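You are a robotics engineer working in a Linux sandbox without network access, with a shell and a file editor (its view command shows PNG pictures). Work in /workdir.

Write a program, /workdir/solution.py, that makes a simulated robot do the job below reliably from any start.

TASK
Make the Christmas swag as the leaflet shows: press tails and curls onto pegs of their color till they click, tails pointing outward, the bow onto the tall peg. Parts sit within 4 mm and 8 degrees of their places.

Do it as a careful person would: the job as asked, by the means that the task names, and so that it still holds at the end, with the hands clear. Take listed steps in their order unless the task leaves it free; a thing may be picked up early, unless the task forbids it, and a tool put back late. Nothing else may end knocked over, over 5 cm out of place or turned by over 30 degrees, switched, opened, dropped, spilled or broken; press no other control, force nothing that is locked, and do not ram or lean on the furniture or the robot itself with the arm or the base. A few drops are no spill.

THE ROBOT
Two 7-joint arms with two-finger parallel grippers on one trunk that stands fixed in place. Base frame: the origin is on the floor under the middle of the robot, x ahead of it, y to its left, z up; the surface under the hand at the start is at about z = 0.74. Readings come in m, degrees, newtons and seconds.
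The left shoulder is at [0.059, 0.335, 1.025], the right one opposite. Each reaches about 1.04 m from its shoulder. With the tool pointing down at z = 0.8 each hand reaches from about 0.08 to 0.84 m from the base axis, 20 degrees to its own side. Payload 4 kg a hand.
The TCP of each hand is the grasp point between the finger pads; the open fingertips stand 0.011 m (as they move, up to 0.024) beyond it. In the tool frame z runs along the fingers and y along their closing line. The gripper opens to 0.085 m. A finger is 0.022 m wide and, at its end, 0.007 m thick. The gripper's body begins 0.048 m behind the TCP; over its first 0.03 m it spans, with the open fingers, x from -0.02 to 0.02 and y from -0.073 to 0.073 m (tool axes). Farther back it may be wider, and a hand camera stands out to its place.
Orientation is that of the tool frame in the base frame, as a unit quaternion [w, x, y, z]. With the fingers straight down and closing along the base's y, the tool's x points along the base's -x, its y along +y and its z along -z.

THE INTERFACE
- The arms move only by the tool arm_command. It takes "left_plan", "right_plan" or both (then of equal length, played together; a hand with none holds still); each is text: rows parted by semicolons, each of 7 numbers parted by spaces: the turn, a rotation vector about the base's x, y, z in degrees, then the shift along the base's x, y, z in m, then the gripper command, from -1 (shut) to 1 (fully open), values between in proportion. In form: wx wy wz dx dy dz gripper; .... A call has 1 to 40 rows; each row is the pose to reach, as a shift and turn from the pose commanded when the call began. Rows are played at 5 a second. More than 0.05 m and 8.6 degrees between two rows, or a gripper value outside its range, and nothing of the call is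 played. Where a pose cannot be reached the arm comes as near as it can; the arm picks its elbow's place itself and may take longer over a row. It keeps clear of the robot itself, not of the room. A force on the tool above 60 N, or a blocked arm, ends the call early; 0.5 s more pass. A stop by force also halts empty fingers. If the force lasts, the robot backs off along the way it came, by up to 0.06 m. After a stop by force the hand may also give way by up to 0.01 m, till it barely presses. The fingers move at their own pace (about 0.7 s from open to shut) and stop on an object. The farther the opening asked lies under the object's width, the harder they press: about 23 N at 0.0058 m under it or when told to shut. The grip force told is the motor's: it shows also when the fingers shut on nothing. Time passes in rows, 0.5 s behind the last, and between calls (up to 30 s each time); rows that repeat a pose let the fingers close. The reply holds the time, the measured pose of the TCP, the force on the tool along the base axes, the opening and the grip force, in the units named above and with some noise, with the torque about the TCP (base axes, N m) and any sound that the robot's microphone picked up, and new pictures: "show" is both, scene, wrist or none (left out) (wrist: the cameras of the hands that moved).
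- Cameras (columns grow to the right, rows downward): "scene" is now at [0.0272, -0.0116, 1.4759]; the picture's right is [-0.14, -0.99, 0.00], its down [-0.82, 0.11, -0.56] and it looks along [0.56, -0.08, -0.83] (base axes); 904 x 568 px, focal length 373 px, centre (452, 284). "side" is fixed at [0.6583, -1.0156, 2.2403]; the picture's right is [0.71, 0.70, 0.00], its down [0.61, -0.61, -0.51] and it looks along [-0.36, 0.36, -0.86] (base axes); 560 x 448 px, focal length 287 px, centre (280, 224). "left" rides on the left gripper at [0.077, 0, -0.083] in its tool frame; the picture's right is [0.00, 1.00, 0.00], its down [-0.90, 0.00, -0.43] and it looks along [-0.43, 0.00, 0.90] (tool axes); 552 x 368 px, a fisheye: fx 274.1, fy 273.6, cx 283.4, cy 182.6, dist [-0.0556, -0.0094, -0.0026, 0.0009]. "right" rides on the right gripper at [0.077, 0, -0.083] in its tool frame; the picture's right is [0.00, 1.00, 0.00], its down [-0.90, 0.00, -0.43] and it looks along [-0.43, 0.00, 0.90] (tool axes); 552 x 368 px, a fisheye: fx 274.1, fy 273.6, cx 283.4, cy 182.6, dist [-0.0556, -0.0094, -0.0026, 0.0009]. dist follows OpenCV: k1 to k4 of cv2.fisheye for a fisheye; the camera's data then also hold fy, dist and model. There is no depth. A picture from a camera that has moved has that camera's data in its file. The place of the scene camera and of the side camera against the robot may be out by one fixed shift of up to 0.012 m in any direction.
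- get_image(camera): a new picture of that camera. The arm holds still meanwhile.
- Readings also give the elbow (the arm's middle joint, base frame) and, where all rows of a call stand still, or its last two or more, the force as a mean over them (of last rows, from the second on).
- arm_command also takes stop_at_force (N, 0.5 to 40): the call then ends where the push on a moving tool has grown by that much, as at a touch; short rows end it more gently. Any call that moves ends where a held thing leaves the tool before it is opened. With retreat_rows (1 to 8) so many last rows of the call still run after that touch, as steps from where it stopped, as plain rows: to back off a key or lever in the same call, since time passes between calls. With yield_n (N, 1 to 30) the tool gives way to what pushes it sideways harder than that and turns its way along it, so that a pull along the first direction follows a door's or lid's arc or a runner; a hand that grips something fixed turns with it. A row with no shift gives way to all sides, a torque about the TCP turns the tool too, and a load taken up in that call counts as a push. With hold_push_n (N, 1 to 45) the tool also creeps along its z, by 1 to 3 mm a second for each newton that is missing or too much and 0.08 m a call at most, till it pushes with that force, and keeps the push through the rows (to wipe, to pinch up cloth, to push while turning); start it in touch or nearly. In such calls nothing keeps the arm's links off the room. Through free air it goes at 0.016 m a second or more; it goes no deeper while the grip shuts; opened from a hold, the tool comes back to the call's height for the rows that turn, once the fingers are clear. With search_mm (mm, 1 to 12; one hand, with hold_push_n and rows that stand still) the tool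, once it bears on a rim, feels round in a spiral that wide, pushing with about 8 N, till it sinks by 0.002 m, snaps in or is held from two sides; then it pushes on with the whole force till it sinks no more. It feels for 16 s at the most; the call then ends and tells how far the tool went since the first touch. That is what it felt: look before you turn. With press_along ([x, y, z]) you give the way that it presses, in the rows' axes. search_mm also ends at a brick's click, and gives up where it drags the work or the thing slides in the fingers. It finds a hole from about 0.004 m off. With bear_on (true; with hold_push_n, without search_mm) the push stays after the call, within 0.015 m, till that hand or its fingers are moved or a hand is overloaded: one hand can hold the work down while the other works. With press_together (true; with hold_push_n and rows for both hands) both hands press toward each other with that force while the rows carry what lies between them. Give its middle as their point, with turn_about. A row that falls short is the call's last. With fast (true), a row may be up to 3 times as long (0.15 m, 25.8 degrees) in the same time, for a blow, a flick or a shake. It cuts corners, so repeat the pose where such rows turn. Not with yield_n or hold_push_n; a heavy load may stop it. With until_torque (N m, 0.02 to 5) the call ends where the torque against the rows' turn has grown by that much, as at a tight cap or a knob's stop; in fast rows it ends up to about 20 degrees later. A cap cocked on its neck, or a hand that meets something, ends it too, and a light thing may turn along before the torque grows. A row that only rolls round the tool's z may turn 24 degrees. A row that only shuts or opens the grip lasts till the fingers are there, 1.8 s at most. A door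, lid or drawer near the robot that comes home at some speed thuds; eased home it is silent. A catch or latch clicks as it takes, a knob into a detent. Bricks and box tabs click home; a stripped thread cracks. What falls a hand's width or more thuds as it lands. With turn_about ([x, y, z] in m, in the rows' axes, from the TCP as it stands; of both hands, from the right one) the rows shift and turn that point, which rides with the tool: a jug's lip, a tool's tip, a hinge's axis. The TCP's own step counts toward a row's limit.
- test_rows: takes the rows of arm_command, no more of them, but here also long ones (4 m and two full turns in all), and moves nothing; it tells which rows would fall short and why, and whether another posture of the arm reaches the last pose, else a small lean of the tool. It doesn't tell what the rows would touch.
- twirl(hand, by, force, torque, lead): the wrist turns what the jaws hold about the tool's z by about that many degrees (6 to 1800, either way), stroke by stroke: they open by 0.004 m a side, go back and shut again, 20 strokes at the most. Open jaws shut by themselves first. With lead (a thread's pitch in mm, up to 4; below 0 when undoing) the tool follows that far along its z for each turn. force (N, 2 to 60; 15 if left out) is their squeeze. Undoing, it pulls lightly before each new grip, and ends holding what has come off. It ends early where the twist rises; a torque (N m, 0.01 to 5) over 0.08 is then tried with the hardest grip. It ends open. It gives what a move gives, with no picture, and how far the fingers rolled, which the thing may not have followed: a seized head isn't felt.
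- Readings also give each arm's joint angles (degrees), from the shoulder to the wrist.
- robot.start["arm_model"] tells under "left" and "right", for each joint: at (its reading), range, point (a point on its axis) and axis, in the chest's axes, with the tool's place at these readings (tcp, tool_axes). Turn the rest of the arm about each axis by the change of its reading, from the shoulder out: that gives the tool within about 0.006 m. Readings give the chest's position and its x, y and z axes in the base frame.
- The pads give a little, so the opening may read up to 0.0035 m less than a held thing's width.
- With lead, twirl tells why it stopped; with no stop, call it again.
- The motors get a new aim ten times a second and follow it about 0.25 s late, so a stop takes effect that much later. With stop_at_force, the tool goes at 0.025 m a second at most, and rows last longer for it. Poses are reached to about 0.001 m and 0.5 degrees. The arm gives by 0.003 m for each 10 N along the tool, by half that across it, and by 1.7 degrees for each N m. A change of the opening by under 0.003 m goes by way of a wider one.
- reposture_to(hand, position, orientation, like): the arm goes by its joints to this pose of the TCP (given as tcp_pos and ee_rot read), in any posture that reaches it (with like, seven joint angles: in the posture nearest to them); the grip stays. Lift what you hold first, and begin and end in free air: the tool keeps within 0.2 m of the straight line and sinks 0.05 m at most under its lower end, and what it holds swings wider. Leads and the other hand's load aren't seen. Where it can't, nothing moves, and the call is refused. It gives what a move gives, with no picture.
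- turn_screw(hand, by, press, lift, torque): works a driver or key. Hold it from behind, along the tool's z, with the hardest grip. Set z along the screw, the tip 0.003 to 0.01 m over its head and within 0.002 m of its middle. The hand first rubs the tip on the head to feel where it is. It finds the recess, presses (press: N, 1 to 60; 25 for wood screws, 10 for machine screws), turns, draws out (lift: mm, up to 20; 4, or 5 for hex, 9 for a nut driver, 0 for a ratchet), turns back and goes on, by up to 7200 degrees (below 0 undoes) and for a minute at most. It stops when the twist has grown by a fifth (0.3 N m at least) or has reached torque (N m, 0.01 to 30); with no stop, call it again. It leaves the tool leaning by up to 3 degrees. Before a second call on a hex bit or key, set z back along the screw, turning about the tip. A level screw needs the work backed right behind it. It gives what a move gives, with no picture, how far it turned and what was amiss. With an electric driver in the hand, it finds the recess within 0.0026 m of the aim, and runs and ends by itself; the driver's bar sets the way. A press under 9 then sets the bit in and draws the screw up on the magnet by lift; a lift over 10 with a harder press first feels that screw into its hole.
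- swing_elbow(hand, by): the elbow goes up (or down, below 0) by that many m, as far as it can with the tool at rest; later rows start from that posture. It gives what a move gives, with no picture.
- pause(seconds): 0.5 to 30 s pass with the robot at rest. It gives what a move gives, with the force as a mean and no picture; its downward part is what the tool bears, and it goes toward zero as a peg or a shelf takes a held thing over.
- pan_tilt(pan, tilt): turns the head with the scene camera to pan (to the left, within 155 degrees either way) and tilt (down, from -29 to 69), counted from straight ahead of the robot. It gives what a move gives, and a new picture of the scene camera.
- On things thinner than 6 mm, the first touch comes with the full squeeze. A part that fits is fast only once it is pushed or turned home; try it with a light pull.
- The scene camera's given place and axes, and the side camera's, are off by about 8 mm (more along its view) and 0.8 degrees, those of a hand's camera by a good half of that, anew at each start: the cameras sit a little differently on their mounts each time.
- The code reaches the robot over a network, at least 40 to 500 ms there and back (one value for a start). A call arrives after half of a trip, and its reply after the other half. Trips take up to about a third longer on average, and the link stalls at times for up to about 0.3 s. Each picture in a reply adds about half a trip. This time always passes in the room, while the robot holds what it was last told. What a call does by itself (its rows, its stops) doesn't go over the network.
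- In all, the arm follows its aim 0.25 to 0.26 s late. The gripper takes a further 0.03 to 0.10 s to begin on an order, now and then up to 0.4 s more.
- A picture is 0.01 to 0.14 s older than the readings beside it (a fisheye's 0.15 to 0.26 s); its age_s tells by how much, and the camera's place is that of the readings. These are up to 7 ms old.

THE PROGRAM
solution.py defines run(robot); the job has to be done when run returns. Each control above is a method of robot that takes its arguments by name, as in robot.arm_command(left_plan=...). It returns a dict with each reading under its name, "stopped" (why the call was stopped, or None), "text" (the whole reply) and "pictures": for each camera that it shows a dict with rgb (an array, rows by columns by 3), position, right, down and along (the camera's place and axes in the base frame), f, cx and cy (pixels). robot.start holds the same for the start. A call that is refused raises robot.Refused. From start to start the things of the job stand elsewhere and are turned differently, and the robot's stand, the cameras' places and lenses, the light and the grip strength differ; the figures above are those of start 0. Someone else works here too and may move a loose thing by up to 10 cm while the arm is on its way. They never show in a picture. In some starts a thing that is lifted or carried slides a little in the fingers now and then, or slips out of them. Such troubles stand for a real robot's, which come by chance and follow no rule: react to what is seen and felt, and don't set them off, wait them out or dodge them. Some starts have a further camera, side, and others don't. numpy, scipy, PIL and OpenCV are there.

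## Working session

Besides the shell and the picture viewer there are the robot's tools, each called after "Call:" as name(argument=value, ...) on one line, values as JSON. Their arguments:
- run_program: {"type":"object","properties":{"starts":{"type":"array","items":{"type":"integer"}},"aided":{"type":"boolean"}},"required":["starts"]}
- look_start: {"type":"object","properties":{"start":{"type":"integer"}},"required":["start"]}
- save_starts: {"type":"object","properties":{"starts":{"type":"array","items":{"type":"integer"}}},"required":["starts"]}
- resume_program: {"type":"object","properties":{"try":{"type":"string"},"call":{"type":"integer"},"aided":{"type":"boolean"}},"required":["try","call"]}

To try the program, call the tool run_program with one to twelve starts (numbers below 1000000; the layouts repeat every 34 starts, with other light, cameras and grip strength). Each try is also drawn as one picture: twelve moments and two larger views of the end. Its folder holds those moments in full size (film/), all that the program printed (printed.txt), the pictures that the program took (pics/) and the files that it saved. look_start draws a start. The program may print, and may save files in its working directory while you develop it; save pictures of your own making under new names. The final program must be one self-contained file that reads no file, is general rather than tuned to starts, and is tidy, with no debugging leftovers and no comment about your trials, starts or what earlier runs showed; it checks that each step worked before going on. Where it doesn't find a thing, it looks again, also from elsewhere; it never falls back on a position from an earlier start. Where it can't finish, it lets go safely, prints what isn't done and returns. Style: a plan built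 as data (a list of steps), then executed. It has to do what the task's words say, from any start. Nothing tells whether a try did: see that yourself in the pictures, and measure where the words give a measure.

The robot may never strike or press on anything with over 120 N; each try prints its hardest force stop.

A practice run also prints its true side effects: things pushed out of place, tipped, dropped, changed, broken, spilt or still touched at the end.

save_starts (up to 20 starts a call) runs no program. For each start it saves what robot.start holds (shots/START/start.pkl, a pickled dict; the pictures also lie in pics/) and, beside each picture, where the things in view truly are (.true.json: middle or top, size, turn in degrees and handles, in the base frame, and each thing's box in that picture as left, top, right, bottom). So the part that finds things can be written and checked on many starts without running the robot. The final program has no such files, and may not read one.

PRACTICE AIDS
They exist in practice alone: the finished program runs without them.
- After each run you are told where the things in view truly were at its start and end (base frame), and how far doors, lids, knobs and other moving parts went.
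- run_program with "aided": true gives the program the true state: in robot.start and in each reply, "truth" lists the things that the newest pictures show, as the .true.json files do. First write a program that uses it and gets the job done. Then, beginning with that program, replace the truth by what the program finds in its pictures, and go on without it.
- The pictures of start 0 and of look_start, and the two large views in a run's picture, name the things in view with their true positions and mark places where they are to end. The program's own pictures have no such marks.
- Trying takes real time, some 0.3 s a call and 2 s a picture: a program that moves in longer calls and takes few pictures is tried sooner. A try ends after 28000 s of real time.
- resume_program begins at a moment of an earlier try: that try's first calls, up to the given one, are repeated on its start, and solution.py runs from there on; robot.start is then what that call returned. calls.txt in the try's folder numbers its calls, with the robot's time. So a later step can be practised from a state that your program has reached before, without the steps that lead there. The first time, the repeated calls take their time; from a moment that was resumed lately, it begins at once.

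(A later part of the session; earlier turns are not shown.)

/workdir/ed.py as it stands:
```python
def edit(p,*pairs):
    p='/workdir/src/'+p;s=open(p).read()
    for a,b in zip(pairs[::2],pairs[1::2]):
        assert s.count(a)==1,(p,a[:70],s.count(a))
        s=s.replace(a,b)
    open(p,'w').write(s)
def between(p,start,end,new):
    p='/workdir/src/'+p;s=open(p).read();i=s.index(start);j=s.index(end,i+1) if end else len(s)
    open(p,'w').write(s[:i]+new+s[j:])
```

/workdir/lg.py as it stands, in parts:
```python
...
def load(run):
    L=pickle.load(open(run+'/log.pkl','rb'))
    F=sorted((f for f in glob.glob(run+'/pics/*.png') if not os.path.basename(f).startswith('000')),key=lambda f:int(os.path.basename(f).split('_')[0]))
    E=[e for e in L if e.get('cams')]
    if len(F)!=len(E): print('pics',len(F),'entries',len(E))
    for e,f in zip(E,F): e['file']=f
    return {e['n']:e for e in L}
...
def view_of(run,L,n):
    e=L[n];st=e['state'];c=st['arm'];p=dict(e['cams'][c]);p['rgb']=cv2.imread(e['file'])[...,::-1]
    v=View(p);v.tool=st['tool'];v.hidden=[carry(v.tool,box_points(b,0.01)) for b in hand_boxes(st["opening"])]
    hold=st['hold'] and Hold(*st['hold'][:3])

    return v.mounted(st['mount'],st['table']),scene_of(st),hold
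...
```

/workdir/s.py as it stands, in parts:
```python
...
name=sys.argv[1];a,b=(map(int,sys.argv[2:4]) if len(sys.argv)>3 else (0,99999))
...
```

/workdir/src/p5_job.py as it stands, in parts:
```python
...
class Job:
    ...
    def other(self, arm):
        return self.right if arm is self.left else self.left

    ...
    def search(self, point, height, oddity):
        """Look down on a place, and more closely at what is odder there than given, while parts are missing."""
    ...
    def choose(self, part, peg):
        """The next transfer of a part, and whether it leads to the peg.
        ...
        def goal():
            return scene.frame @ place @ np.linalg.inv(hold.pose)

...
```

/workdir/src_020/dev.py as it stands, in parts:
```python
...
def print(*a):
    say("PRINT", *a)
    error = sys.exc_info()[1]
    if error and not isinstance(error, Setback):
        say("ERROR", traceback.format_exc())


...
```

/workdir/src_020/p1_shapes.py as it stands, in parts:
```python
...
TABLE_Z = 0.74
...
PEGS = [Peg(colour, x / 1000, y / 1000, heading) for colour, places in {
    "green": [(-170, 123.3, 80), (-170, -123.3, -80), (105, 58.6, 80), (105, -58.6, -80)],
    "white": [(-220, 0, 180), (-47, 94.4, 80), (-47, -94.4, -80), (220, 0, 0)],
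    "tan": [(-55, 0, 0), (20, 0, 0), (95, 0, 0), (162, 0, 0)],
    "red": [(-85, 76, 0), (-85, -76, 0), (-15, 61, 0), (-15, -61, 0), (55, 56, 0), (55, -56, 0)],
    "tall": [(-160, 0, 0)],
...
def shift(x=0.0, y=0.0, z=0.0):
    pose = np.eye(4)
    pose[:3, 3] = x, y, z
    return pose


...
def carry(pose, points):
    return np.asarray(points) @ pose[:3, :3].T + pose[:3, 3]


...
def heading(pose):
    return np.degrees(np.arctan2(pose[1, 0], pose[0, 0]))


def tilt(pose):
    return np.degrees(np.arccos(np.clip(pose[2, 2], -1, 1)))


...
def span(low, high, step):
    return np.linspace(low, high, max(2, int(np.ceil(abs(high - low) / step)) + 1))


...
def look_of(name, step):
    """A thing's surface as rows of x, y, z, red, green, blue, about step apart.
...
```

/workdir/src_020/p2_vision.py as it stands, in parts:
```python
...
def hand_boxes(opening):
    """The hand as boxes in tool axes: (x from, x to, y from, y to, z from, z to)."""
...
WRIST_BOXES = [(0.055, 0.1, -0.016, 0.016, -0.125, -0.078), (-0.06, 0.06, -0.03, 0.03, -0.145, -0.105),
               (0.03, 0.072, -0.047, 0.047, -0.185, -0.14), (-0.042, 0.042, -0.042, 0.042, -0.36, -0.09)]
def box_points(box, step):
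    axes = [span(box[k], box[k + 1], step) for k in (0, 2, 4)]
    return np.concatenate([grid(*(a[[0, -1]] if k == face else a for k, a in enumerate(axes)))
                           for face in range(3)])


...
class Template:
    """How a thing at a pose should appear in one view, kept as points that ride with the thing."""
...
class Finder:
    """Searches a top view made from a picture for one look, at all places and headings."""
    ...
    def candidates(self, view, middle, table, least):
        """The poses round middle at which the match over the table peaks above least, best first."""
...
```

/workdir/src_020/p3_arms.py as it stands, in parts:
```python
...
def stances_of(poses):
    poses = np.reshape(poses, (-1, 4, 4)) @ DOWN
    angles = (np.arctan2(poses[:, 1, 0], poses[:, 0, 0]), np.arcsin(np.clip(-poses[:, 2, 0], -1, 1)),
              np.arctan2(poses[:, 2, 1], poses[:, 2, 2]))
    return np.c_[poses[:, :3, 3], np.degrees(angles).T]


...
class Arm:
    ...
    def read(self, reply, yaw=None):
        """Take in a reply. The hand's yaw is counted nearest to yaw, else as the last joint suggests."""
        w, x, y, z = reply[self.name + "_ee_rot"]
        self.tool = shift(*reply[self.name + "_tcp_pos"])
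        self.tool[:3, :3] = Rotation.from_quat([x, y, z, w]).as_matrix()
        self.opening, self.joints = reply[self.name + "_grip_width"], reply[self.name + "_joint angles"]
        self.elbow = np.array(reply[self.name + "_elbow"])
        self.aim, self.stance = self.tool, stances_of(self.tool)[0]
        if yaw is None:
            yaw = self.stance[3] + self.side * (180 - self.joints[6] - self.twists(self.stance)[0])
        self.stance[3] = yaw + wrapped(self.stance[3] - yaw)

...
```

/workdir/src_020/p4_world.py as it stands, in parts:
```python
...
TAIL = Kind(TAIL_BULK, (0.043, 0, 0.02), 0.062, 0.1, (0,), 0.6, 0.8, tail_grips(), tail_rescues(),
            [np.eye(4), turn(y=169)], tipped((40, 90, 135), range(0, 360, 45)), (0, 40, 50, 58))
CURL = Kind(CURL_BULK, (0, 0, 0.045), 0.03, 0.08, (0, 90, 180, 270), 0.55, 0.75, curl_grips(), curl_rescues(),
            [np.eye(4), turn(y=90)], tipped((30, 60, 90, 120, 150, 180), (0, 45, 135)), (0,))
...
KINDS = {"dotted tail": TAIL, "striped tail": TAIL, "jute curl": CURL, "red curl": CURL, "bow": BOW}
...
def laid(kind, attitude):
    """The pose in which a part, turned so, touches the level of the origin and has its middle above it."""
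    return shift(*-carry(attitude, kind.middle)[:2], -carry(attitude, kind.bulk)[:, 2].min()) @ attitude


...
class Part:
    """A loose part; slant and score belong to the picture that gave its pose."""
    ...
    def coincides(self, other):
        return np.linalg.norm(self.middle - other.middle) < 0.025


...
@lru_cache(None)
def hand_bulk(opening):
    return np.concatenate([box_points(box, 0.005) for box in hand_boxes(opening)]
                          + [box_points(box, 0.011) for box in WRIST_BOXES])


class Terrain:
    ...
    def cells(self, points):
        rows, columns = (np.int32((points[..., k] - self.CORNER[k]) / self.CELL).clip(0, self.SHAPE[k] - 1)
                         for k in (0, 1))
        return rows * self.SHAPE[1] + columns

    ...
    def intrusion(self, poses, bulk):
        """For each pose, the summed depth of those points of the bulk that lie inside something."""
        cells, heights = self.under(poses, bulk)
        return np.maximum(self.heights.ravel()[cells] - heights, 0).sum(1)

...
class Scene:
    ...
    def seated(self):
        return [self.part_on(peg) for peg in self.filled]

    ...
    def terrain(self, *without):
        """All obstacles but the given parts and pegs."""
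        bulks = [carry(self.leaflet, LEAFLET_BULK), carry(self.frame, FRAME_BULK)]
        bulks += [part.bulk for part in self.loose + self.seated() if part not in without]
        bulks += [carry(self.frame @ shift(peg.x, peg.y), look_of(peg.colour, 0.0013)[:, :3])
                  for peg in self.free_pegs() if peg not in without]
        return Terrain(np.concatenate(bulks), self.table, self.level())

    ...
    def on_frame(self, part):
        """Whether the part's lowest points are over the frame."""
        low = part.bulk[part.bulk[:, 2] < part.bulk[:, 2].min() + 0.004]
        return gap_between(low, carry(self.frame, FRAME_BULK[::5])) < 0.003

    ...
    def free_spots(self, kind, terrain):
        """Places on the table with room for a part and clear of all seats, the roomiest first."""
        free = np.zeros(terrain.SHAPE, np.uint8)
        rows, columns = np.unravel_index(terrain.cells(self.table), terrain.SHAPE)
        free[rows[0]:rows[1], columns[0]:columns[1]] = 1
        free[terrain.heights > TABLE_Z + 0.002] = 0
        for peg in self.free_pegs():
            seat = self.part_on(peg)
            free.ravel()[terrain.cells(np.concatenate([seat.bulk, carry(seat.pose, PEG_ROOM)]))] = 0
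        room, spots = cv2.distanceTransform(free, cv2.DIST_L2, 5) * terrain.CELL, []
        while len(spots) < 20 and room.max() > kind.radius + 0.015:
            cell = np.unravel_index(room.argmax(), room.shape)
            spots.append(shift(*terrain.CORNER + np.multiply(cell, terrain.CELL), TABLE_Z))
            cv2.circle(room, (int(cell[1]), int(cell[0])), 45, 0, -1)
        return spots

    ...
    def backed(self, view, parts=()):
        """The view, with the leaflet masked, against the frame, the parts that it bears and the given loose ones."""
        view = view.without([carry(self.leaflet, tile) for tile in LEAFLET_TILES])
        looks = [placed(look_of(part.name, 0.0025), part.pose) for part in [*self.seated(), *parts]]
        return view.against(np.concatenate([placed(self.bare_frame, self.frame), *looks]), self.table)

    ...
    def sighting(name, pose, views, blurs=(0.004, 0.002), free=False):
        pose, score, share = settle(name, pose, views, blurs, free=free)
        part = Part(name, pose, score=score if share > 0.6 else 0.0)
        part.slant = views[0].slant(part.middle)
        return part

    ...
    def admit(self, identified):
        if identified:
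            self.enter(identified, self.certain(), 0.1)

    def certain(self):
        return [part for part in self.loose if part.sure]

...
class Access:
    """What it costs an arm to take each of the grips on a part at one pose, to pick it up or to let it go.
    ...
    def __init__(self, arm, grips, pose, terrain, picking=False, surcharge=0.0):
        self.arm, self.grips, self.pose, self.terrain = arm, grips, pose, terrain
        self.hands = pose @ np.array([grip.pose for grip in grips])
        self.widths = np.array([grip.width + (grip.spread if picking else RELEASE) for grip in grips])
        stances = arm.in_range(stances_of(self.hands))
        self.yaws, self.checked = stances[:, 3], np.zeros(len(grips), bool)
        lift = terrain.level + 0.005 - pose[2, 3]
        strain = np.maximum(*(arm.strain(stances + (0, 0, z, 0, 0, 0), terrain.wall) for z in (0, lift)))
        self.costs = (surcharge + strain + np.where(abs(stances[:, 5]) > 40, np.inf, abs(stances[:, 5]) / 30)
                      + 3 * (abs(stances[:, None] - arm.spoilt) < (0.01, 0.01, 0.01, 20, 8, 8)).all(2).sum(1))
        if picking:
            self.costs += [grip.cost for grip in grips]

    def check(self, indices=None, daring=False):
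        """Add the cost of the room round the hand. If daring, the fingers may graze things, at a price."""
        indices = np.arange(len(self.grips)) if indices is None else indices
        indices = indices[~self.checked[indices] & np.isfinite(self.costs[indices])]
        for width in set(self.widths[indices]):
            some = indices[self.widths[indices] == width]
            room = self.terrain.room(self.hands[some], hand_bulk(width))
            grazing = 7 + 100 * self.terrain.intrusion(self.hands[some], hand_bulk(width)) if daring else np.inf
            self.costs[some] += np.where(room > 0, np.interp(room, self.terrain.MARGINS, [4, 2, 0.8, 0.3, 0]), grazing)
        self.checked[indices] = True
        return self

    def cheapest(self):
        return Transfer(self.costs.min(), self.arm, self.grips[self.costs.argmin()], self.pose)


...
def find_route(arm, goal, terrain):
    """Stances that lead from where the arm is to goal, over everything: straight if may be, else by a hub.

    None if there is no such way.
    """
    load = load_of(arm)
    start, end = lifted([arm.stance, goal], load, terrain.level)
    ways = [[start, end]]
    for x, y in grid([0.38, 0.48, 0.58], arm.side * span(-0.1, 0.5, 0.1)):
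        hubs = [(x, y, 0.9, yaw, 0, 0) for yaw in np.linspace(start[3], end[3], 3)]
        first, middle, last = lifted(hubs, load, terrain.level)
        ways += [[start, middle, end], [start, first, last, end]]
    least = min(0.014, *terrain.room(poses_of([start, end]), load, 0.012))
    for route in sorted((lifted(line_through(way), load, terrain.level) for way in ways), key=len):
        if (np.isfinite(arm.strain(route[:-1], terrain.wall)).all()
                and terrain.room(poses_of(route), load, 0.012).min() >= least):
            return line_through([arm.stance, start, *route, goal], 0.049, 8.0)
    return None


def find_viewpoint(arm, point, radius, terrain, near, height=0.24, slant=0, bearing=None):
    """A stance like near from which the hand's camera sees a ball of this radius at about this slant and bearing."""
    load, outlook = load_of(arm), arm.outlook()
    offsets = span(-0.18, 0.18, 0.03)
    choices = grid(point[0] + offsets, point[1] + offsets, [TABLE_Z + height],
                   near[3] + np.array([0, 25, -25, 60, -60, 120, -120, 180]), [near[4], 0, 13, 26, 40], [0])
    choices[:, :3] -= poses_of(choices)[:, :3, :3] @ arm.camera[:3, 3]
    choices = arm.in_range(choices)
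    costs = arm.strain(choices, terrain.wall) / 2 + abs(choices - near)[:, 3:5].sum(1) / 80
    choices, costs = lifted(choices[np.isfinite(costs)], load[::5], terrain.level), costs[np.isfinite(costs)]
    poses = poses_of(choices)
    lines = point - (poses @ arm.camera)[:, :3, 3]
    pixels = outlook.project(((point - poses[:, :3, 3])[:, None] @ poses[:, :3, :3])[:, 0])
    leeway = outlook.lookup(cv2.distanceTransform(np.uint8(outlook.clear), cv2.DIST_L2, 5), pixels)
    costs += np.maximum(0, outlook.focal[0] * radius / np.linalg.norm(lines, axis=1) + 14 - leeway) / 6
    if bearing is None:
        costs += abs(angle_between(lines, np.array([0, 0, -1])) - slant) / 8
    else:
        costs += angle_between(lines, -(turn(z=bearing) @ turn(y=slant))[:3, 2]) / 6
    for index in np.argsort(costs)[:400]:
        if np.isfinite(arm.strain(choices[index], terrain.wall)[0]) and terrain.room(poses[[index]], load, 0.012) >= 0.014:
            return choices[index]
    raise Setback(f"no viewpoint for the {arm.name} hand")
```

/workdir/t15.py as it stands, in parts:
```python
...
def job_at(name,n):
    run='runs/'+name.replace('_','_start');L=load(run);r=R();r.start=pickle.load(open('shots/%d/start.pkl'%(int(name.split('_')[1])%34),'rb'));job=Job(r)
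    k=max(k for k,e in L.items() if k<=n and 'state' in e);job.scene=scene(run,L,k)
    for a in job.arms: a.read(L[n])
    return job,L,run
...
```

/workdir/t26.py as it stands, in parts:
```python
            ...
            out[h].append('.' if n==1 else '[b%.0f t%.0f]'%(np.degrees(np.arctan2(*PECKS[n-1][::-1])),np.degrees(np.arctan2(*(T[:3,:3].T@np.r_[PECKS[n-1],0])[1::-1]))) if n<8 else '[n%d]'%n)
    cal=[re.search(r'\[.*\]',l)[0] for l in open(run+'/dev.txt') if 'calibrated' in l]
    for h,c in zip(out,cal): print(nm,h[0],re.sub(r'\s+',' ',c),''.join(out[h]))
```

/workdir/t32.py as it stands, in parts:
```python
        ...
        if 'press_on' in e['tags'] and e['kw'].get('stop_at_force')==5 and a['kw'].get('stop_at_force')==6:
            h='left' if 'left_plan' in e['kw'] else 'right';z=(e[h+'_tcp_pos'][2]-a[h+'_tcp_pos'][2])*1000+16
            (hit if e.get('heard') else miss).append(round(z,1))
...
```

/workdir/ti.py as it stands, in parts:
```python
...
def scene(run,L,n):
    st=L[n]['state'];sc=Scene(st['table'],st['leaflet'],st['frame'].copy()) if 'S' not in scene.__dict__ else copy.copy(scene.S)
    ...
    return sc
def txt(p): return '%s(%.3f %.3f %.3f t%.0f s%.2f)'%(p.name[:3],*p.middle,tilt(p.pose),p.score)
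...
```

View /workdir/v/a.png

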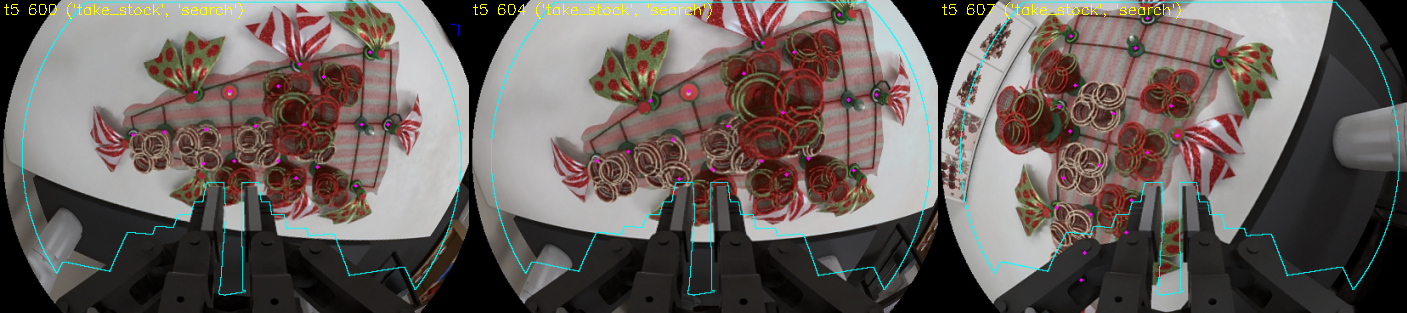

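```bash
cd /workdir && python3 s.py 020_30 0 1230 | cut -c1-3600
```

```text
#127 SNAP 1 x1 | #149 SNAP 2 x1 | #153 l dot 238 645 y0 .92 c0 ln -0 -0 | #163 swing_elbow left 20 , 43.7, -38.8, 82.3, 28.7, 64.1, -53.5 36.7, 38 , -8 , 83 , 5.7, 59.4, -35.8 | #163 !! swing_elbow None None left hand out of reach, approached as far as arm can: row 1 | #173 SNAP 3 x1 | #177 l dot 197 451 y-4 .92 c4.7 ln -20 -20 | #189 SB dotted tail sits badly in fingers | #200 l dot 534 365 y-6 .94 c1.1 ln -0 -0 | #211 DROPPED dotted tail 0.406 -0.012 0.889 0 | #227 id dot 420 38 747 y-124 t3 .90 lv0.90 | #227 l dot 420 38 747 y-124 t3 .90 c7.6 ln -1 -0 STAGE 313 488 y0 | #244 l dot 313 489 y0 .93 c1.8 ln -0 -0 | #255 DROPPED dotted tail 0.341 0.214 0.886 0 | #273 id dot 335 274 743 y-59 t25 .90 lv0.90 | #273 l dot 335 274 743 y-59 t25 .90 c8.4 ln -2 -20 STAGE 313 488 y0 | #290 l dot 314 488 y0 .93 c1.8 ln -0 -0 | #298 !! left hand : held thing left tool~ | #316 l dot 450 390 779 y145 t169 .89 c21.7 ln -49 62 STAGE 216 646 810 y0 t58 | #326 swing_elbow left -112.3, 32.6, -2.4, 126.8, -60.7, 69.7, 159.2 -112.3, 32.6, -2.3, 126.8, -60.7, 69. | #326 !! swing_elbow None None left hand out of reach, approached as far as arm can: row 1 | #334 swing_elbow left -115.4, 41.5, -6.2, 128 , -63.1, 62.4, 167.3 -115.4, 41.6, -6.3, 127.9, -63.1, 62.4 | #334 !! swing_elbow None None left hand out of reach, approached as far as arm can: row 1 | #337 reposture_to left -129.1, -39.9, -92.6, 75.7, -40.7, 98.9, 28.1 -8.1, 13.7, -1.3, 64.3, -6.2, 52.6,  | #341 gone | #352 id dot 161 647 697 y-4 t36 .85 lv0.90~ | #362 NONE dot 163 647 696 y-4 t38 .88 | #362 RESCUE l c36.2 w16+68 28 0 44 -180 -45 0 | #369 SB fingers did not close on dotted tail as they should~~~~~ | #497 stock 15 short { dotted tail : 1} | #497 SB no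 dotted tail is to be found~~~ | #627 stock 15 short { dotted tail : 1} | #627 SB no dotted tail is to be found~~~~ | #749 r str 365 -396 y0 .95 c0.7 ln -0 -0 | #761 DROPPED striped tail 0.426 0.105 0.888 0~~ | #880 id str 410 0 746 y65 t1 .93 lv0.90 | #880 l str 410 0 746 y65 t1 .93 c13.1 ln -31 -30 STAGE 436 403 y90 | #915 SNAP 4 x1 | #939 SNAP 5 x1 | #942 r str 214 -334 y-3 .94 c5.9 ln -20 -20 | #956 DROPPED striped tail 0.329 0.005 0.89 0 | #1021 id dot 332 182 762 y87 t87 .37 lv0.90~ | #1073 stock 13 short { dotted tail : 1} | #1076 r str 336 -36 y145 .94 c9 ln -10 -10 STAGE 368 -434 y45 | #1112 SNAP 6 x1 | #1115 l red 367 -283 y118 .86 c7.4 ln -0 -0 STAGE 356 486 y0 | #1141 r str 488 -569 y166 .95 c5.5 ln -0 -0 | #1145 reposture_to right 53.5, 31.1, 75.6, 78.7, -30.3, 92.6, -175.2 -6.1, 13.5, 1.7, 64.6, -7.9, 52.3, 9. | #1169 SNAP 7 x1 | #1192 SNAP 8 x1 | #1213 SNAP 9 x1 | #1216 l jut 754 570 y-16 .84 c1.1 ln 15 15 | #1225 STOPPED
```

```bash
cd /workdir && grep -c "pop" runs/0{15,18,20}_start*/dev.txt | grep -v ":0"; cat > t34.py <<'E'
# natural slips: where, relative to the frame
from lg import *
out=Counter();picks=0
for run in sorted(glob.glob('runs/01[458]_start*')+glob.glob('runs/02*_start*')):
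    if len(sys.argv)>1 and run[5:8] not in sys.argv[1:]: continue
    txt_=open(run+'/dev.txt').read().split('\n');L=None;picks+=sum('held w' in l for l in txt_);row=[]
    for i,l in enumerate(txt_):
        if 'SETBACK' in l and 'slipped' in l and 'DROPPED' not in txt_[i-1]:
            L=L or pickle.load(open(run+'/log.pkl','rb'));n=int(re.search(r'#(\d+)',l)[1]);e=L[n];h='left' if 'left_plan' in e['kw'] else 'right'
            st=[x for x in L[:n] if 'state' in x][-1]['state'];p=carry(np.linalg.inv(st['frame']),e[h+'_tcp_pos'])
            on=abs(p[1])<np.interp(p[0],[-0.236,0.243],[0.152,0.034])+0.04 and abs(p[0])<0.28
            row.append(l.split('the ')[1][:3]+('*' if on else '')+'%d'%len(st['filled']));out[on]+=1
    if row: print(run[5:].replace('start',''),*row,end=' | ')
print();print(out,picks,len(glob.glob('runs/01[458]_start*')+glob.glob('runs/02*_start*')))
E
python3 t34.py
```

```text
runs/020_start5/dev.txt:2
014_1 dot3 | 015_0 dot*1 | 015_19 jut*11 red16 | 015_32 red7 jut*8 | 015_4 dot1 dot*3 | 018_0 bow18 | 018_21 dot0 | 018_29 dot*1 | 018_9 jut9 | 020_0 dot*2 str*4 str4 | 020_21 dot*2 | 020_24 str*7 | 020_29 bow*18 | 020_30 dot3 | 020_5 red*17 red*17 | 
Counter({np.True_: 12, np.False_: 9}) 1056 42
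```

```bash
cd /workdir && cat ti.py | cut -c1-260; grep -n "    def identify(self, names" -A24 src/p4_world.py
```

```text
# offline test of observe / oddities / identify on logged pictures
from lg import *
def scene(run,L,n):
    st=L[n]['state'];sc=Scene(st['table'],st['leaflet'],st['frame'].copy()) if 'S' not in scene.__dict__ else copy.copy(scene.S)
    scene.S=sc;sc.table,sc.leaflet=st['table'],st['leaflet'];sc.filled=tuple(Peg(*p) for p in st['filled']);sc.loose=[Part(*p) for p in st['loose']]
    cal=[k for k,e in L.items() if 'calibrate' in e['tags'] and 'state' in e][-5:];after=[k for k,e in L.items() if k>cal[-1] and 'state' in e][0]
    views=[view_of(run,L,k)[0].mounted(L[after]['state']['mount'],st['table']) for k in cal]
    sc.frame=L[after]['state']['frame'];sc.learn_frame(views);sc.frame=st['frame'].copy()
    return sc
def txt(p): return '%s(%.3f %.3f %.3f t%.0f s%.2f)'%(p.name[:3],*p.middle,tilt(p.pose),p.score)
def overlay(v,parts):
    im=drawn(v)
    for p in parts:
        px=np.int32(v.project(carry(p.pose,look_of(p.name,0.0013)[:,:3]))).clip(0,(551,367));m=np.zeros(im.shape[:2],np.uint8);m[px[:,1],px[:,0]]=1
        m=cv2.morphologyEx(m,cv2.MORPH_CLOSE,np.ones((3,3)));im[cv2.morphologyEx(m,cv2.MORPH_GRADIENT,np.ones((2,2)))>0]=(255,0,0)
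    return im
if __name__=='__main__':
    ims=[];lab=[]
    for a in sys.argv[1:]:
        run,ns=a.split(':');run='runs/'+run.replace('_','_start');L=load(run);ns=[int(n) for n in ns.split(',')]
        sc=scene(run,L,ns[0]);views=[view_of(run,L,n)[0] for n in ns]
        for p in sc.loose: p.slant=90
        f,q,sh=settle(sc.filled,sc.frame,views,(0.008,0.004,0.002))
        if sh>0.3: sc.frame=f
        def enter(seen,apart,sc=sc):
            if len(apart)>4: print('     best',txt(seen))
            Scene.enter(sc,seen,apart)
        t0=time.time();before=list(sc.loose);sc.observe(views[0]);t1=time.time()
        print(a,'%.1fs'%(t1-t0),'new',*[txt(p) for p in sc.loose if p not in before],'gone',*[txt(p) for p in before if p not in sc.loose],'short',dict(sc.shortage()))
        odd=sc.oddities(views[0],0.08);print('  odd',[np.round(o[:2],3).tolist() for o in odd])
        if len(views)>1:
            sc.enter=enter
            for o in odd[:2]:
                sc.loose=[p for p in sc.loose if np.hypot(*(p.middle-o)[:2])>0.04]
                before=list(sc.loose);t0=time.time();sc.identify(list(sc.shortage()),o,views);print('  id %.0fs'%(time.time()-t0),*[txt(p) for p in sc.loose if p not in before])
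        sc.__dict__.pop('enter',0);print('  true',*['%s%s t%d'%(t['name'][:3],t['centre'],t['tilt']) for t in L[ns[0]]['truth'] if t.get('tilt',0)>3])
        for v in views[:2]: ims.append(overlay(v,sc.loose));lab.append(a)
        b=sc.backed(views[0],sc.loose);ims.append(np.uint8(np.clip(b.backdrop*200,0,255))[...,::-1].copy());lab.append('')
    mont(ims,3,0.8,labels=lab)
400:    def identify(self, names, point, views):
401-        """The part near point that explains the views best, however it lies, or None. The first view is from above."""
402-        views = [self.backed(view, self.certain()) for view in views]
403-        resting, guesses = [], []
404-        for name in names:
405-            kind = KINDS[name]
406-            for index, attitude in enumerate(kind.rests + kind.tumbles):
407-                poses = Finder(name, laid(kind, attitude), size=80).candidates(views[0], point, self.table, 0.2)
408-                for pose in [pose for pose in poses if np.hypot(*(Part(name, pose).middle - point)[:2]) < 0.075][:2]:
409-                    if index < len(kind.rests):
410-                        resting.append(self.sighting(name, pose, views))
411-                    sight = views[0].eye - Part(name, pose).middle
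412-                    raised = np.array([shift(*sight * height / sight[2]) @ pose for height in span(0, 0.08, 0.01)])
413-                    scores = sum(Template(name, raised[3], view, 0.005).scores(raised)[0] for view in views)
414-                    guesses.append((scores.max(), name, raised[scores.argmax()]))
415-        leaning = [self.sighting(name, pose, views, (0.005, 0.003, 0.002), free=True)
416-                   for _, name, pose in sorted(guesses, key=lambda guess: -guess[0])[:6]]
417-        resting = [part for part in resting if not self.on_frame(part)]
418-        return max(resting + leaning, key=lambda part: part.score + 0.04 * (part in resting), default=None)
419-
420-    def admit(self, identified):
421-        if identified:
422-            self.enter(identified, self.certain(), 0.1)
423-
424-    def certain(self):
```

```bash
cd /workdir && python3 - <<'E'
from ed import *
between('p4_world.py','    def identify(self, names, point, views):','    def admit(self, identified):','''    def guesses(self, name, point, floor, views):
        """Rough poses of a part that lies at about this height near point, from the first view, with their scores."""
        kind = KINDS[name]
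        for attitude in kind.rests + kind.tumbles:
            finder = Finder(name, shift(z=floor) @ laid(kind, attitude), size=80)
            parts = [Part(name, pose) for pose in finder.candidates(views[0], point, self.table, 0.2)]
            for part in [part for part in parts if np.hypot(*(part.middle - point)[:2]) < 0.075 + floor / 3][:2]:
                sight = views[0].eye - part.middle
                raised = np.array([shift(*sight * height / sight[2]) @ part.pose
                                   for height in span(-floor / 3, 0.06 - floor / 3, 0.01)])
                scores = sum(Template(name, raised[3], view, 0.005).scores(raised)[0] for view in views)
                scores -= [4 * self.sunk(Part(name, pose)) for pose in raised]
                yield Part(name, raised[scores.argmax()], score=scores.max())

    def sunk(self, part):
        """The share of a part that would be inside the curls on the frame."""
        points = carry(part.pose, look_of(part.name, 0.0025)[::3, :3])
        inside = np.zeros(len(points), bool)
        for curl in [other for other in self.seated() if other.kind is CURL]:
            offsets = points - curl.pose[:3, 3]
            inside |= (np.hypot(offsets[:, 0], offsets[:, 1]) < 0.021) & (offsets[:, 2] < 0.068)
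        return inside.mean()

    def identify(self, names, point, views):
        """The part near point that explains the views best, however it lies, or None. The first view is from above."""
        views = [self.backed(view, self.certain()) for view in views]
        beneath = [part for part in self.seated() + self.loose if np.hypot(*(part.middle - point)[:2]) < 0.12]
        floors = (0, 0.08) if any(part.kind is not TAIL for part in beneath) else (0,)
        guesses = [guess for name in names for floor in floors for guess in self.guesses(name, point, floor, views)]
        leaning = [self.sighting(guess.name, guess.pose, views, (0.005, 0.003, 0.002), free=True)
                   for guess in sorted(guesses, key=lambda guess: -guess.score)[:6]]
        resting = [self.sighting(finder.name, pose, views) for finder in self.finders if finder.name in names
                   for pose in finder.candidates(views[0], point, self.table, 0.2)[:8]
                   if np.hypot(*(Part(finder.name, pose).middle - point)[:2]) < 0.075]
        resting = [part for part in resting if not self.on_frame(part)]
        return max([part for part in resting + leaning if self.sunk(part) < 0.08], default=None,
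                   key=lambda part: part.score + 0.04 * (part in resting))

''')
edit('p4_world.py',"point[1] + offsets, [TABLE_Z + height],","point[1] + offsets, [max(TABLE_Z, point[2] - 0.05) + height],",
"*route, goal], 0.049, 8.0)","*route, goal], 0.046, 7.8)")
E
./build.sh; cat > t35.py <<'E'
# replay identify calls: t35.py RUN_START[:from-to] ...
from ti import *
for a in sys.argv[1:]:
    nm,_,rg=a.partition(':');lo,hi=map(int,rg.split('-')) if rg else (0,9999);run='runs/'+nm.replace('_','_start');L=load(run);done=[]
    for l in open(run+'/dev.txt'):
        m=re.search(r'#(\d+)\s+identify (\[.*?\]) \[(.*?)\](.*)',l)
        if not m or not lo<=int(m[1])<=hi: continue
        n=int(m[1]);pt=np.r_[np.float64(m[3].split()),TABLE_Z+0.025];ks=[k for k in L if k<=n and 'state' in L[k]][-4:]
        sc=scene(run,L,ks[-1]);sc.lost_at=None;views=[view_of(run,L,k)[0] for k in ks];names=[x for x in KINDS if x[:3] in eval(m[2])]
        t0=time.time();p=sc.identify(names,pt,views);old=re.findall(r't(\d+)\) s([\d.]+)',m[4])
        tr=[t for t in L[n]['truth'] if p and t['name'][:3]==p.name[:3]];own=(0.0425,0,0.017) if p and p.kind is TAIL else (0,0,0.039)
        e=min([(np.linalg.norm(carry(p.pose,own)-t['centre'])*1000,t.get('tilt',0)) for t in tr],default=(99,0))
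        print(nm,n,'old',*['t%s s%s'%o for o in old[-1:]],'new',p and txt(p),'err %.0f t%d'%e if e[0]<40 else '','%.0fs'%(time.time()-t0),flush=True)
E
(timeout 570 python3 t35.py 020_5:500-725 > v/o1.txt 2>&1 &) ; timeout 570 python3 t35.py 020_29 020_21 020_17 020_0:200-360 > v/o2.txt 2>&1; sleep 5; cat v/o1.txt v/o2.txt | grep -v pics
```

```text
2165 ../solution.py
020_5 529 old t102 s0.88 new red(0.366 -0.364 0.771 t102 s0.88)  6s
020_5 610 old t32 s0.28 new red(0.456 -0.109 0.872 t10 s0.71)  9s
020_5 623 old t156 s0.35 new red(0.455 -0.116 0.868 t4 s0.68)  10s
020_5 635 old t147 s0.48 new red(0.455 -0.111 0.873 t9 s0.74)  9s
020_5 645 old t152 s0.44 new red(0.449 -0.108 0.867 t12 s0.60)  9s
020_5 656 old t27 s0.42 new red(0.458 -0.110 0.870 t6 s0.72)  8s
020_5 665 old t145 s0.45 new red(0.369 -0.183 0.812 t97 s0.38) err 40 t0 9s
020_5 679 old t158 s0.35 new red(0.455 -0.117 0.867 t6 s0.64)  11s
020_5 691 old t139 s0.48 new red(0.458 -0.110 0.871 t4 s0.78)  10s
020_5 701 old t136 s0.48 new red(0.454 -0.110 0.871 t8 s0.69)  10s
020_5 721 old t172 s0.47 new red(0.447 -0.101 0.873 t119 s0.52)  8s
020_29 452 old t95 s0.81 new jut(0.587 -0.102 0.771 t95 s0.81) err 1 t90 12s
020_29 503 old t19 s0.34 new jut(0.760 0.606 0.764 t20 s0.34)  7s
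020_29 518 old t175 s0.09 new jut(0.482 0.226 0.844 t175 s0.08)  4s
020_29 538 old t93 s0.88 new jut(0.360 -0.461 0.767 t93 s0.88) err 2 t90 5s
020_29 565 old t0 s0.76 new jut(0.491 -0.478 0.785 t0 s0.76) err 2 t0 4s
020_29 592 old t102 s0.90 new jut(0.499 -0.415 0.773 t102 s0.90) err 2 t102 6s
020_29 639 old t93 s0.86 new jut(0.675 -0.395 0.766 t93 s0.86) err 3 t90 5s
020_29 670 old t94 s0.87 new jut(0.381 0.353 0.766 t94 s0.87) err 2 t90 5s
020_29 822 old t77 s0.27 new red(0.530 -0.225 0.871 t0 s0.77) err 2 t0 5s
020_29 832 old t151 s0.26 new red(0.530 -0.225 0.872 t1 s0.81) err 2 t0 8s
020_29 841 old new None  1s
020_29 871 old t5 s0.78 new red(0.531 -0.225 0.871 t1 s0.82) err 2 t0 9s
020_29 885 old t33 s0.63 new red(0.531 -0.225 0.872 t2 s0.82) err 2 t0 10s
020_29 912 old t90 s0.84 new red(0.403 -0.572 0.766 t90 s0.84) err 1 t90 5s
020_29 956 old t108 s0.91 new red(0.569 -0.400 0.773 t108 s0.91) err 2 t106 6s
020_29 1042 old t90 s0.87 new red(0.781 -0.569 0.766 t90 s0.87)  6s
020_29 1068 old t90 s0.85 new red(0.563 -0.571 0.766 t90 s0.85)  5s
020_29 1148 old t45 s0.77 new bow(0.659 -0.143 0.819 t45 s0.77)  8s
020_29 1158 old t44 s0.74 new bow(0.659 -0.144 0.820 t44 s0.75)  9s
020_21 152 old t169 s0.89 new dot(0.622 0.342 0.756 t169 s0.89) err 0 t169 5s
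020_21 199 old t169 s0.87 new dot(0.399 0.520 0.751 t169 s0.87) err 0 t169 6s
020_21 503 old t13 s0.85 new red(0.631 0.126 0.792 t13 s0.85)  8s
020_21 653 old t27 s0.82 new red(0.577 -0.015 0.818 t27 s0.82)  8s
020_21 731 old t89 s0.89 new red(0.439 -0.130 0.766 t90 s0.89) err 1 t90 5s
020_21 763 old t90 s0.89 new red(0.439 -0.327 0.766 t90 s0.89) err 1 t90 6s
020_21 848 old t20 s0.83 new bow(0.424 -0.097 0.797 t20 s0.83)  7s
020_17 388 old t91 s0.81 new jut(0.485 0.153 0.769 t91 s0.81) err 2 t90 7s
020_17 693 old t18 s0.85 new bow(0.551 -0.245 0.792 t17 s0.84)  6s
020_0 240 old t169 s0.90 new dot(0.350 0.246 0.751 t169 s0.90) err 1 t169 9s
020_0 285 old t17 s0.90 new dot(0.523 0.109 0.772 t17 s0.90) err 1 t17 5s
020_0 351 old t175 s0.92 new str(0.501 0.005 0.757 t174 s0.92) err 1 t173 6s
```

```bash
cd /workdir && python3 - <<'E'
from ed import *
edit('p4_world.py',
'''def hand_bulk(opening):
    return np.concatenate([box_points(box, 0.005) for box in hand_boxes(opening)]
                          + [box_points(box, 0.011) for box in WRIST_BOXES])
''','''def hand_bulk(opening, closing=False):
    """The hand as points in tool axes; if it is closing, with the space between its pads."""
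    boxes = hand_boxes(opening)
    gap = [(*boxes[0][:2], -opening / 2, opening / 2, *boxes[0][4:])] if closing else []
    return np.concatenate([box_points(box, 0.005) for box in boxes + gap]
                          + [box_points(box, 0.011) for box in WRIST_BOXES])
''',
"        self.arm, self.grips, self.pose, self.terrain = arm, grips, pose, terrain\n","        self.arm, self.grips, self.pose, self.terrain, self.picking = arm, grips, pose, terrain, picking\n",
'''            some = indices[self.widths[indices] == width]
            room = self.terrain.room(self.hands[some], hand_bulk(width))
            grazing = 7 + 100 * self.terrain.intrusion(self.hands[some], hand_bulk(width)) if daring else np.inf
''','''            some, bulk = indices[self.widths[indices] == width], hand_bulk(width, self.picking)
            room = self.terrain.room(self.hands[some], bulk)
            grazing = 7 + 100 * self.terrain.intrusion(self.hands[some], bulk) if daring else np.inf
''',
'''        """Places on the table with room for a part and clear of all seats, the roomiest first."""''',
'''        """Places with room for a part, clear of all seats and well inside the table's edges, the roomiest first."""''',
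"np.unravel_index(terrain.cells(self.table), terrain.SHAPE)","np.unravel_index(terrain.cells(self.table + [[0.07, 0.06], [0, 0]]), terrain.SHAPE)")
E
./build.sh; sed -n 1,14p t14.py | cut -c1-330; cat > t36.py <<'E'
from t15 import *
job,L,run=job_at('020_0',351);sc=job.scene;p=[p for p in sc.loose if tilt(p.pose)>100 ] or [Part('striped tail',[x for x in L[358]['state']['loose'] if tilt(x[1])>100][0][1])]
p=p[0];sc.loose=[q for q in sc.loose if not q.coincides(p)]+[p];job.active=job.right
t,d=job.choose(p,PEGS[4]);print(t.arm and (t.arm.name,round(t.cost,1),stances_of(p.pose@t.grip.pose).round(3),t.goal[:3,3].round(3)))
E
python3 t36.py
```

```text
2168 ../solution.py
# offline feasibility of recovery planning: disturbed part at random places
from t3 import *
import json
S=pickle.load(open('scenes2.pkl','rb'))
class R: pass
def setup(s):
    r=R();r.start=pickle.load(open(f'shots/{s}/start.pkl','rb'));job=Job(r)
    job.scene=sc=Scene.__new__(Scene);sc.table,sc.leaflet,sc.frame,ls=S[s];sc.leaflet=sc.leaflet if ls>0.44 else shift(sc.table[1,0]-0.2,sc.table[:,1].mean()+0.04,TABLE_Z);sc.filled=();sc.loose=[]
    for f in os.listdir(f'shots/{s}/pics'):
        if f.endswith('true.json'):
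            T=json.load(open(f'shots/{s}/pics/'+f));T=T if isinstance(T,list) else T['things']
            for t in T:
                if 'frame' in t['name']: sc.frame=truepose(t);sc.frame[2,3]=TABLE_Z;continue
                q=Part([NAMES[k] for k in NAMES if k in t['name']][0],truepose(t),0,0.95);q.pose[2,3]=TABLE_Z
('right', np.float64(32.2), array([[  0.508,   0.046,   0.783, -99.942,   5.298,  -0.097]]), array([ 0.459, -0.629,  0.779]))
```

```bash
cd /workdir && sed -i 's/sc.filled=();sc.loose=\[\]$/sc.filled=();sc.loose=[];sc.lost_at=None/' t14.py; sed -n 15,60p t14.py | cut -c1-280; timeout 560 python3 t14.py plain 2>&1 | tail -40 | cut -c1-200
```

```text
                if not any(apart(q.pose,o.pose)<0.01 for o in sc.loose): sc.loose.append(q)
    sc.loose.append(Part('bow',shift(sc.table[1,0]-0.1,sc.table[0,1]+0.3,TABLE_Z)@turn(z=s*47),0,0.95))
    if any(sc.loose[-1].overlaps(o) for o in sc.loose[:-1]): sc.loose=[o for o in sc.loose[:-1] if not o.overlaps(sc.loose[-1])]+sc.loose[-1:]
    return job,sc
def chain(job,sc,part,peg,own=True):
    out=[]
    for it in range(4):
        t0=time.time()
        try: tr,direct=job.choose(part,peg)
        except Setback as e: out.append('FAIL(%.0fs)'%(time.time()-t0));return out,False
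        a,b=stances_of(np.array([part.pose@tr.grip.pose,tr.goal@tr.grip.pose]))
        out.append('%s%.0f[%d>%d%s]%s'%(tr.arm.name[0],tr.cost,round(a[4]),round(b[4]),' t%d'%tilt(tr.goal) if tilt(tr.goal)>1 else '','(%.0fs)'%(time.time()-t0) if time.time()-t0>2 else ''));job.active=tr.arm
        if direct: return out,True
        g=tr.goal
        if 1<tilt(g)<70: g=shift(*carry(g,part.kind.middle)[:2],TABLE_Z)@turn(z=heading(g))@laid(part.kind,np.eye(4))
        part.pose=g
        if not own: return out,True
    return out,False
if __name__=='__main__':
  mode=sys.argv[1]
  for s in map(int,sys.argv[2:]) if sys.argv[2:] else range(34):
    job,sc=setup(s);rng=np.random.default_rng(s);t0=time.time();out=[]
    if mode=='plain':
        for peg in PEGS[:12]:
            if sc.named(PART_FOR[peg.colour]):
                for k in range(4):
                    part,tr=job.next_part(peg)
                    own=part.name==PART_FOR[peg.colour]
                    o,ok=chain(job,sc,part,peg,own)
                    out.append(('' if own else 'B'+part.name[:3]+':')+'>'.join(o))
                    if own or not ok:
                        sc.loose.remove(part);break
            sc.filled+=(peg,)
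    else:
        n0=0 if mode=='tail' else 8
        sc.filled=tuple(PEGS[:n0]);sc.loose=[p for p in sc.loose if n0==0 or p.kind is not TAIL];peg=PEGS[n0]
        part=sc.named(PART_FOR[peg.colour])[0];home=part.pose.copy();ter=sc.terrain(part)
        for k in range(5):
            while True:
                xy=rng.uniform(sc.table[0]+0.05,sc.table[1]-0.05) if k>1 else rng.choice(sc.named(part.name)).middle[:2]+rng.normal(0,0.08,2)
                if (xy<sc.table[0]+0.04).any() or (xy>sc.table[1]-0.04).any(): continue
                part.pose=shift(*xy,TABLE_Z)@turn(z=rng.uniform(0,360))@laid(part.kind,part.kind.rests[1])
                if ter.heights.ravel()[ter.cells(part.bulk)].max()<TABLE_Z+0.001: break
            o,ok=chain(job,sc,part,peg);out.append('(%.2f,%.2f)'%tuple(xy)+'>'.join(o));part.pose=home
    print(s,' '.join(out),round(time.time()-t0),flush=True)
0 l0[0>0] l4[-10>-10] l14[20>20]>l2[10>10] l6[10>10] r1[0>0] r2[0>0] r5[0>0] Bred:r9[30>30] r2[-10>-10] l1[0>0] l0[0>0] l1[15>15] l2[15>15] 9
1 l1[0>0] l4[0>0] l9[-20>-20]>l1[0>0] l9[20>20] r2[10>10] r2[0>0] r3[0>0] r4[-20>-20] l1[0>0] l0[0>0] l0[0>0] l1[0>0] 7
2 l2[0>0] l0[0>0] l4[0>0] l1[0>0] r1[0>0] r1[0>0] r3[-20>-20] r9[-20>-20]>r1[10>10] l1[0>0] l0[0>0] l0[0>0] l3[15>15] 6
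3 l0[0>0] l3[0>0] l0[0>0] l2[0>0] l1[0>0] r1[0>0] r2[0>0] Bred:l7[15>15] r1[0>0] l1[0>0] l0[0>0] l1[0>0] l1[15>15] 7
4 l1[0>0] l3[0>0] l1[0>0] l3[0>0] r4[20>20] r3[10>10] r3[0>0] Bred:l6[15>15] r4[0>0] l1[0>0] l1[15>15] l1[15>15] r1[15>15] 7
5 l2[0>0] r2[0>0] l4[-10>-10] l7[-30>-30] r1[0>0] r5[0>0] r1[0>0] r3[-10>-10] l1[0>0] l0[0>0] l0[0>0] l0[0>0] 6
6 l0[0>0] l2[0>0] l0[0>0] l4[0>0] r1[0>0] r0[0>0] r2[0>0] r3[-10>-10] l1[0>0] l0[0>0] l1[15>15] l2[-15>-15] 6
7 l0[0>0] l3[0>0] l0[0>0] l3[0>0] l2[0>0] r2[10>10] r2[0>0] r1[0>0] l1[0>0] l0[0>0] l1[15>15] l2[15>15] 6
8 l0[0>0] l1[0>0] l3[-10>-10] l9[20>20] r1[0>0] r1[0>0] r4[0>0] r3[-10>-10] l1[0>0] l0[0>0] l1[15>15] l2[0>0] 7
9 l0[0>0] l2[0>0] l5[0>0] l4[-10>-10] r1[10>10] r1[0>0] r4[0>0] r4[-20>-20] l1[0>0] l1[15>15] r2[15>15] l3[15>15] 6
10 l0[0>0] l5[0>0] l0[0>0] l1[0>0] l1[0>0] r1[0>0] r2[0>0] r1[0>0] l1[0>0] l0[0>0] l1[15>15] l1[15>15] 6
Traceback (most recent call last):
  File "/workdir/t14.py", line 43, in <module>
    o,ok=chain(job,sc,part,peg,own)
         ~~~~~^^^^^^^^^^^^^^^^^^^^^
  File "/workdir/t14.py", line 25, in chain
    a,b=stances_of(np.array([part.pose@tr.grip.pose,tr.goal@tr.grip.pose]))
                                       ^^^^^^^^^^^^
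AttributeError: 'NoneType' object has no attribute 'pose'
```

```bash
cd /workdir && python3 - <<'E'
s=open('t14.py').read()
s=s.replace("        a,b=stances_of(np.array([part.pose@tr.grip.pose","""        if not tr.arm:
            T=sc.terrain(part);r=min((Access(arm,part.kind.grips+part.kind.rescues,part.pose,T,picking=True).check(daring=True).cheapest() for arm in job.arms),key=cost_of)
            out.append('NONE(%.3f %.3f y%.0f) rescue %.0f'%(*part.pose[:2,3],heading(part.pose),r.cost));return out,False
        a,b=stances_of(np.array([part.pose@tr.grip.pose""")
s=s.replace("out.append(('' if own else 'B'+part.name[:3]+':')+'>'.join(o))","out+=[('' if own else 'B'+part.name[:3]+':')+'>'.join(o)] if len(o)>1 or not ok or not own or float(re.search(r'\\d+',o[0])[0])>7 else []")
open('t14.py','w').write(s)
E
timeout 560 python3 t14.py plain $(seq 11 33) 2>&1 | cut -c1-200; python3 s.py 015_11 0 260 | cut -c1-700
```

```text
11 l7[-10>-10]>l0[0>0] NONE(0.287 0.563 y-111) rescue 8 Bjut:l4[0>0] Bred:r4[0>0] 8
12  7
13 Bred:l9[30>30] 7
14 Bjut:r7[30>30] 7
15 NONE(0.331 0.807 y-57) rescue 7 7
16 l9[-10>-10]>r2[10>10] r9[-10>-10]>r3[20>20] 10
17 l8[0>0] 7
18 l8[-20>-20]>l0[0>0] 7
19  7
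20 NONE(0.777 0.431 y107) rescue 4 8
21 r8[0>0]>l3[20>20] l9[45>45](4s) 13
22 NONE(0.271 0.758 y-37) rescue 13 Bred:l4[0>0] r9[30>30](2s) 10
23 l8[10>10] Bred:r5[0>0] r13[40>40](3s) 11
24 Bjut:l5[0>0] 9
25 Bjut:l6[15>15] 9
26 l8[-10>-10] Bred:l5[0>0] 8
27 Bred:r5[0>0] 9
28 l8[-20>-20]>l0[0>0] 9
29 l9[30>30] Bjut:l6[15>15] 9
30 Bred:l6[0>0] 7
31 Bred:r4[0>0] 9
32 l12[40>40] Bred:l7[15>15] 9
33 Bred:l8[15>15] Bjut:l7[0>0] 8
#99 SNAP 1 x1 | #123 SNAP 2 x1 | #127 l dot 490 570 y-20 .89 c8.4 ln -10 -10 STAGE 379 398 y0 | #130 SB dotted tail has been moved | #134 NONE dot 287 563 y-111 .89 | #139 drag True dot 307 529 y-111 .89 | #141 NONE dot 296 550 y-111 .88 | #146 drag True dot 308 481 y-111 .88 | #148 gone | #175 SNAP 3 x1 | #179 gone | #200 SNAP 4 x1 | #203 l jut 406 240 y97 .84 c4.7 ln -0 -0 STAGE 392 460 y0 | #238 SNAP 5 x1 | #257 SNAP 6 x1 | #260 r str 462 -670 y4 .94 c3.1 ln -0 -0
```

```bash
cd /workdir && python3 - <<'E'
import pickle,numpy as np
L=pickle.load(open('runs/020_start5/log.pkl','rb'))
for e in L[729:740]:
    fr=[t for t in e.get('truth') or [] if 'frame' in t['name']]
    print(e['n'],e['tags'][2:4],e['left_tcp_pos'][2],e['left_contact_force'],e['left_ft_torque'],e.get('heard') or '',fr and fr[0]['centre'])
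P=[e[h+'_contact_force']+e[h+'_ft_torque'] for e in L if e['tags'][-1:]==('picture',) and 'press_on' not in e['tags'] and 'pick_up' not in e['tags'] for h in ['left' if 'left_plan' in e['kw'] else 'right']]
print(np.mean(P,0).round(3),np.std(P,0).round(3));print(L[731]['text'][-420:])
E
```

```text
729 ('pick_up',) 0.8013 [0.2, 0.1, 0.8] [0.0, -0.01, 0.01]  [0.409, -0.124, 0.763]
730 ('pick_up',) 0.8015 [-0.4, -0.4, 0.2] [0.33, 0.35, 0.02]  [0.409, -0.125, 0.763]
731 ('pick_up', 'picture') 0.8015 [0.7, -1.0, 0.4] [0.29, 0.26, 0.03]  [0.41, -0.124, 0.763]
732 ('pick_up',) 0.8209 [0.0, -1.2, -3.5] [0.13, -0.21, 0.01]  [0.411, -0.126, 0.782]
733 ('put_aside', 'set_down') 0.9229 [-0.3, -0.6, -3.5] [0.16, -0.1, 0.06]  [0.463, -0.081, 0.881]
734 ('put_aside', 'set_down') 0.9251 [-2.0, -0.6, -2.3] [0.04, -0.18, -0.25]  [0.556, 0.029, 0.894]
735 ('put_aside', 'set_down') 0.9222 [0.9, -0.3, -3.4] [0.02, 0.11, -0.02] pop, pop, thud [0.606, 0.196, 0.886]
736 ('put_aside', 'set_down') 0.9221 [0.3, 0.1, -2.5] [-0.05, 0.19, 0.02]  [0.605, 0.196, 0.885]
737 ('put_aside', 'set_down') 0.8334 [0.4, 0.5, -2.3] [-0.11, 0.04, 0.02] pop, pop [0.605, 0.197, 0.795]
738 ('put_aside', 'set_down') 0.8177 [-0.9, -1.1, -1.4] [-0.18, -0.01, -0.01]  [0.602, 0.195, 0.774]
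739 ('put_aside', 'set_down') 0.8178 [-1.2, 0.4, 0.7] [0.0, 0.0, 0.03]  [0.603, 0.193, 0.763]
[ 0.015  0.089  0.03  -0.001  0.002  0.001] [0.5   0.545 0.527 0.02  0.024 0.019]
ight_mean force: [0.14, 0.06, -0.14]
right_ft_torque: [-0.04, 0.01, 0.0]
right_grip_width: 0.0121
right_gripper_force: 0.1
right_joint angles: [-33.5, 16.7, -39.6, 64.3, 13.1, 52.5, -3.1]
right_elbow: [0.1501, -0.4019, 1.4285]
left joints allow a turn about the tool's z of: [100.0, -320.0]
chest position: [0.0, 0.0001, 1.0249]
chest axes: [[1.0, 0.0, 0.0], [0.0, 1.0, 0.0], [0.0, 0.0, 1.0]]
head pan, tilt: [0.0, 55.1]
```

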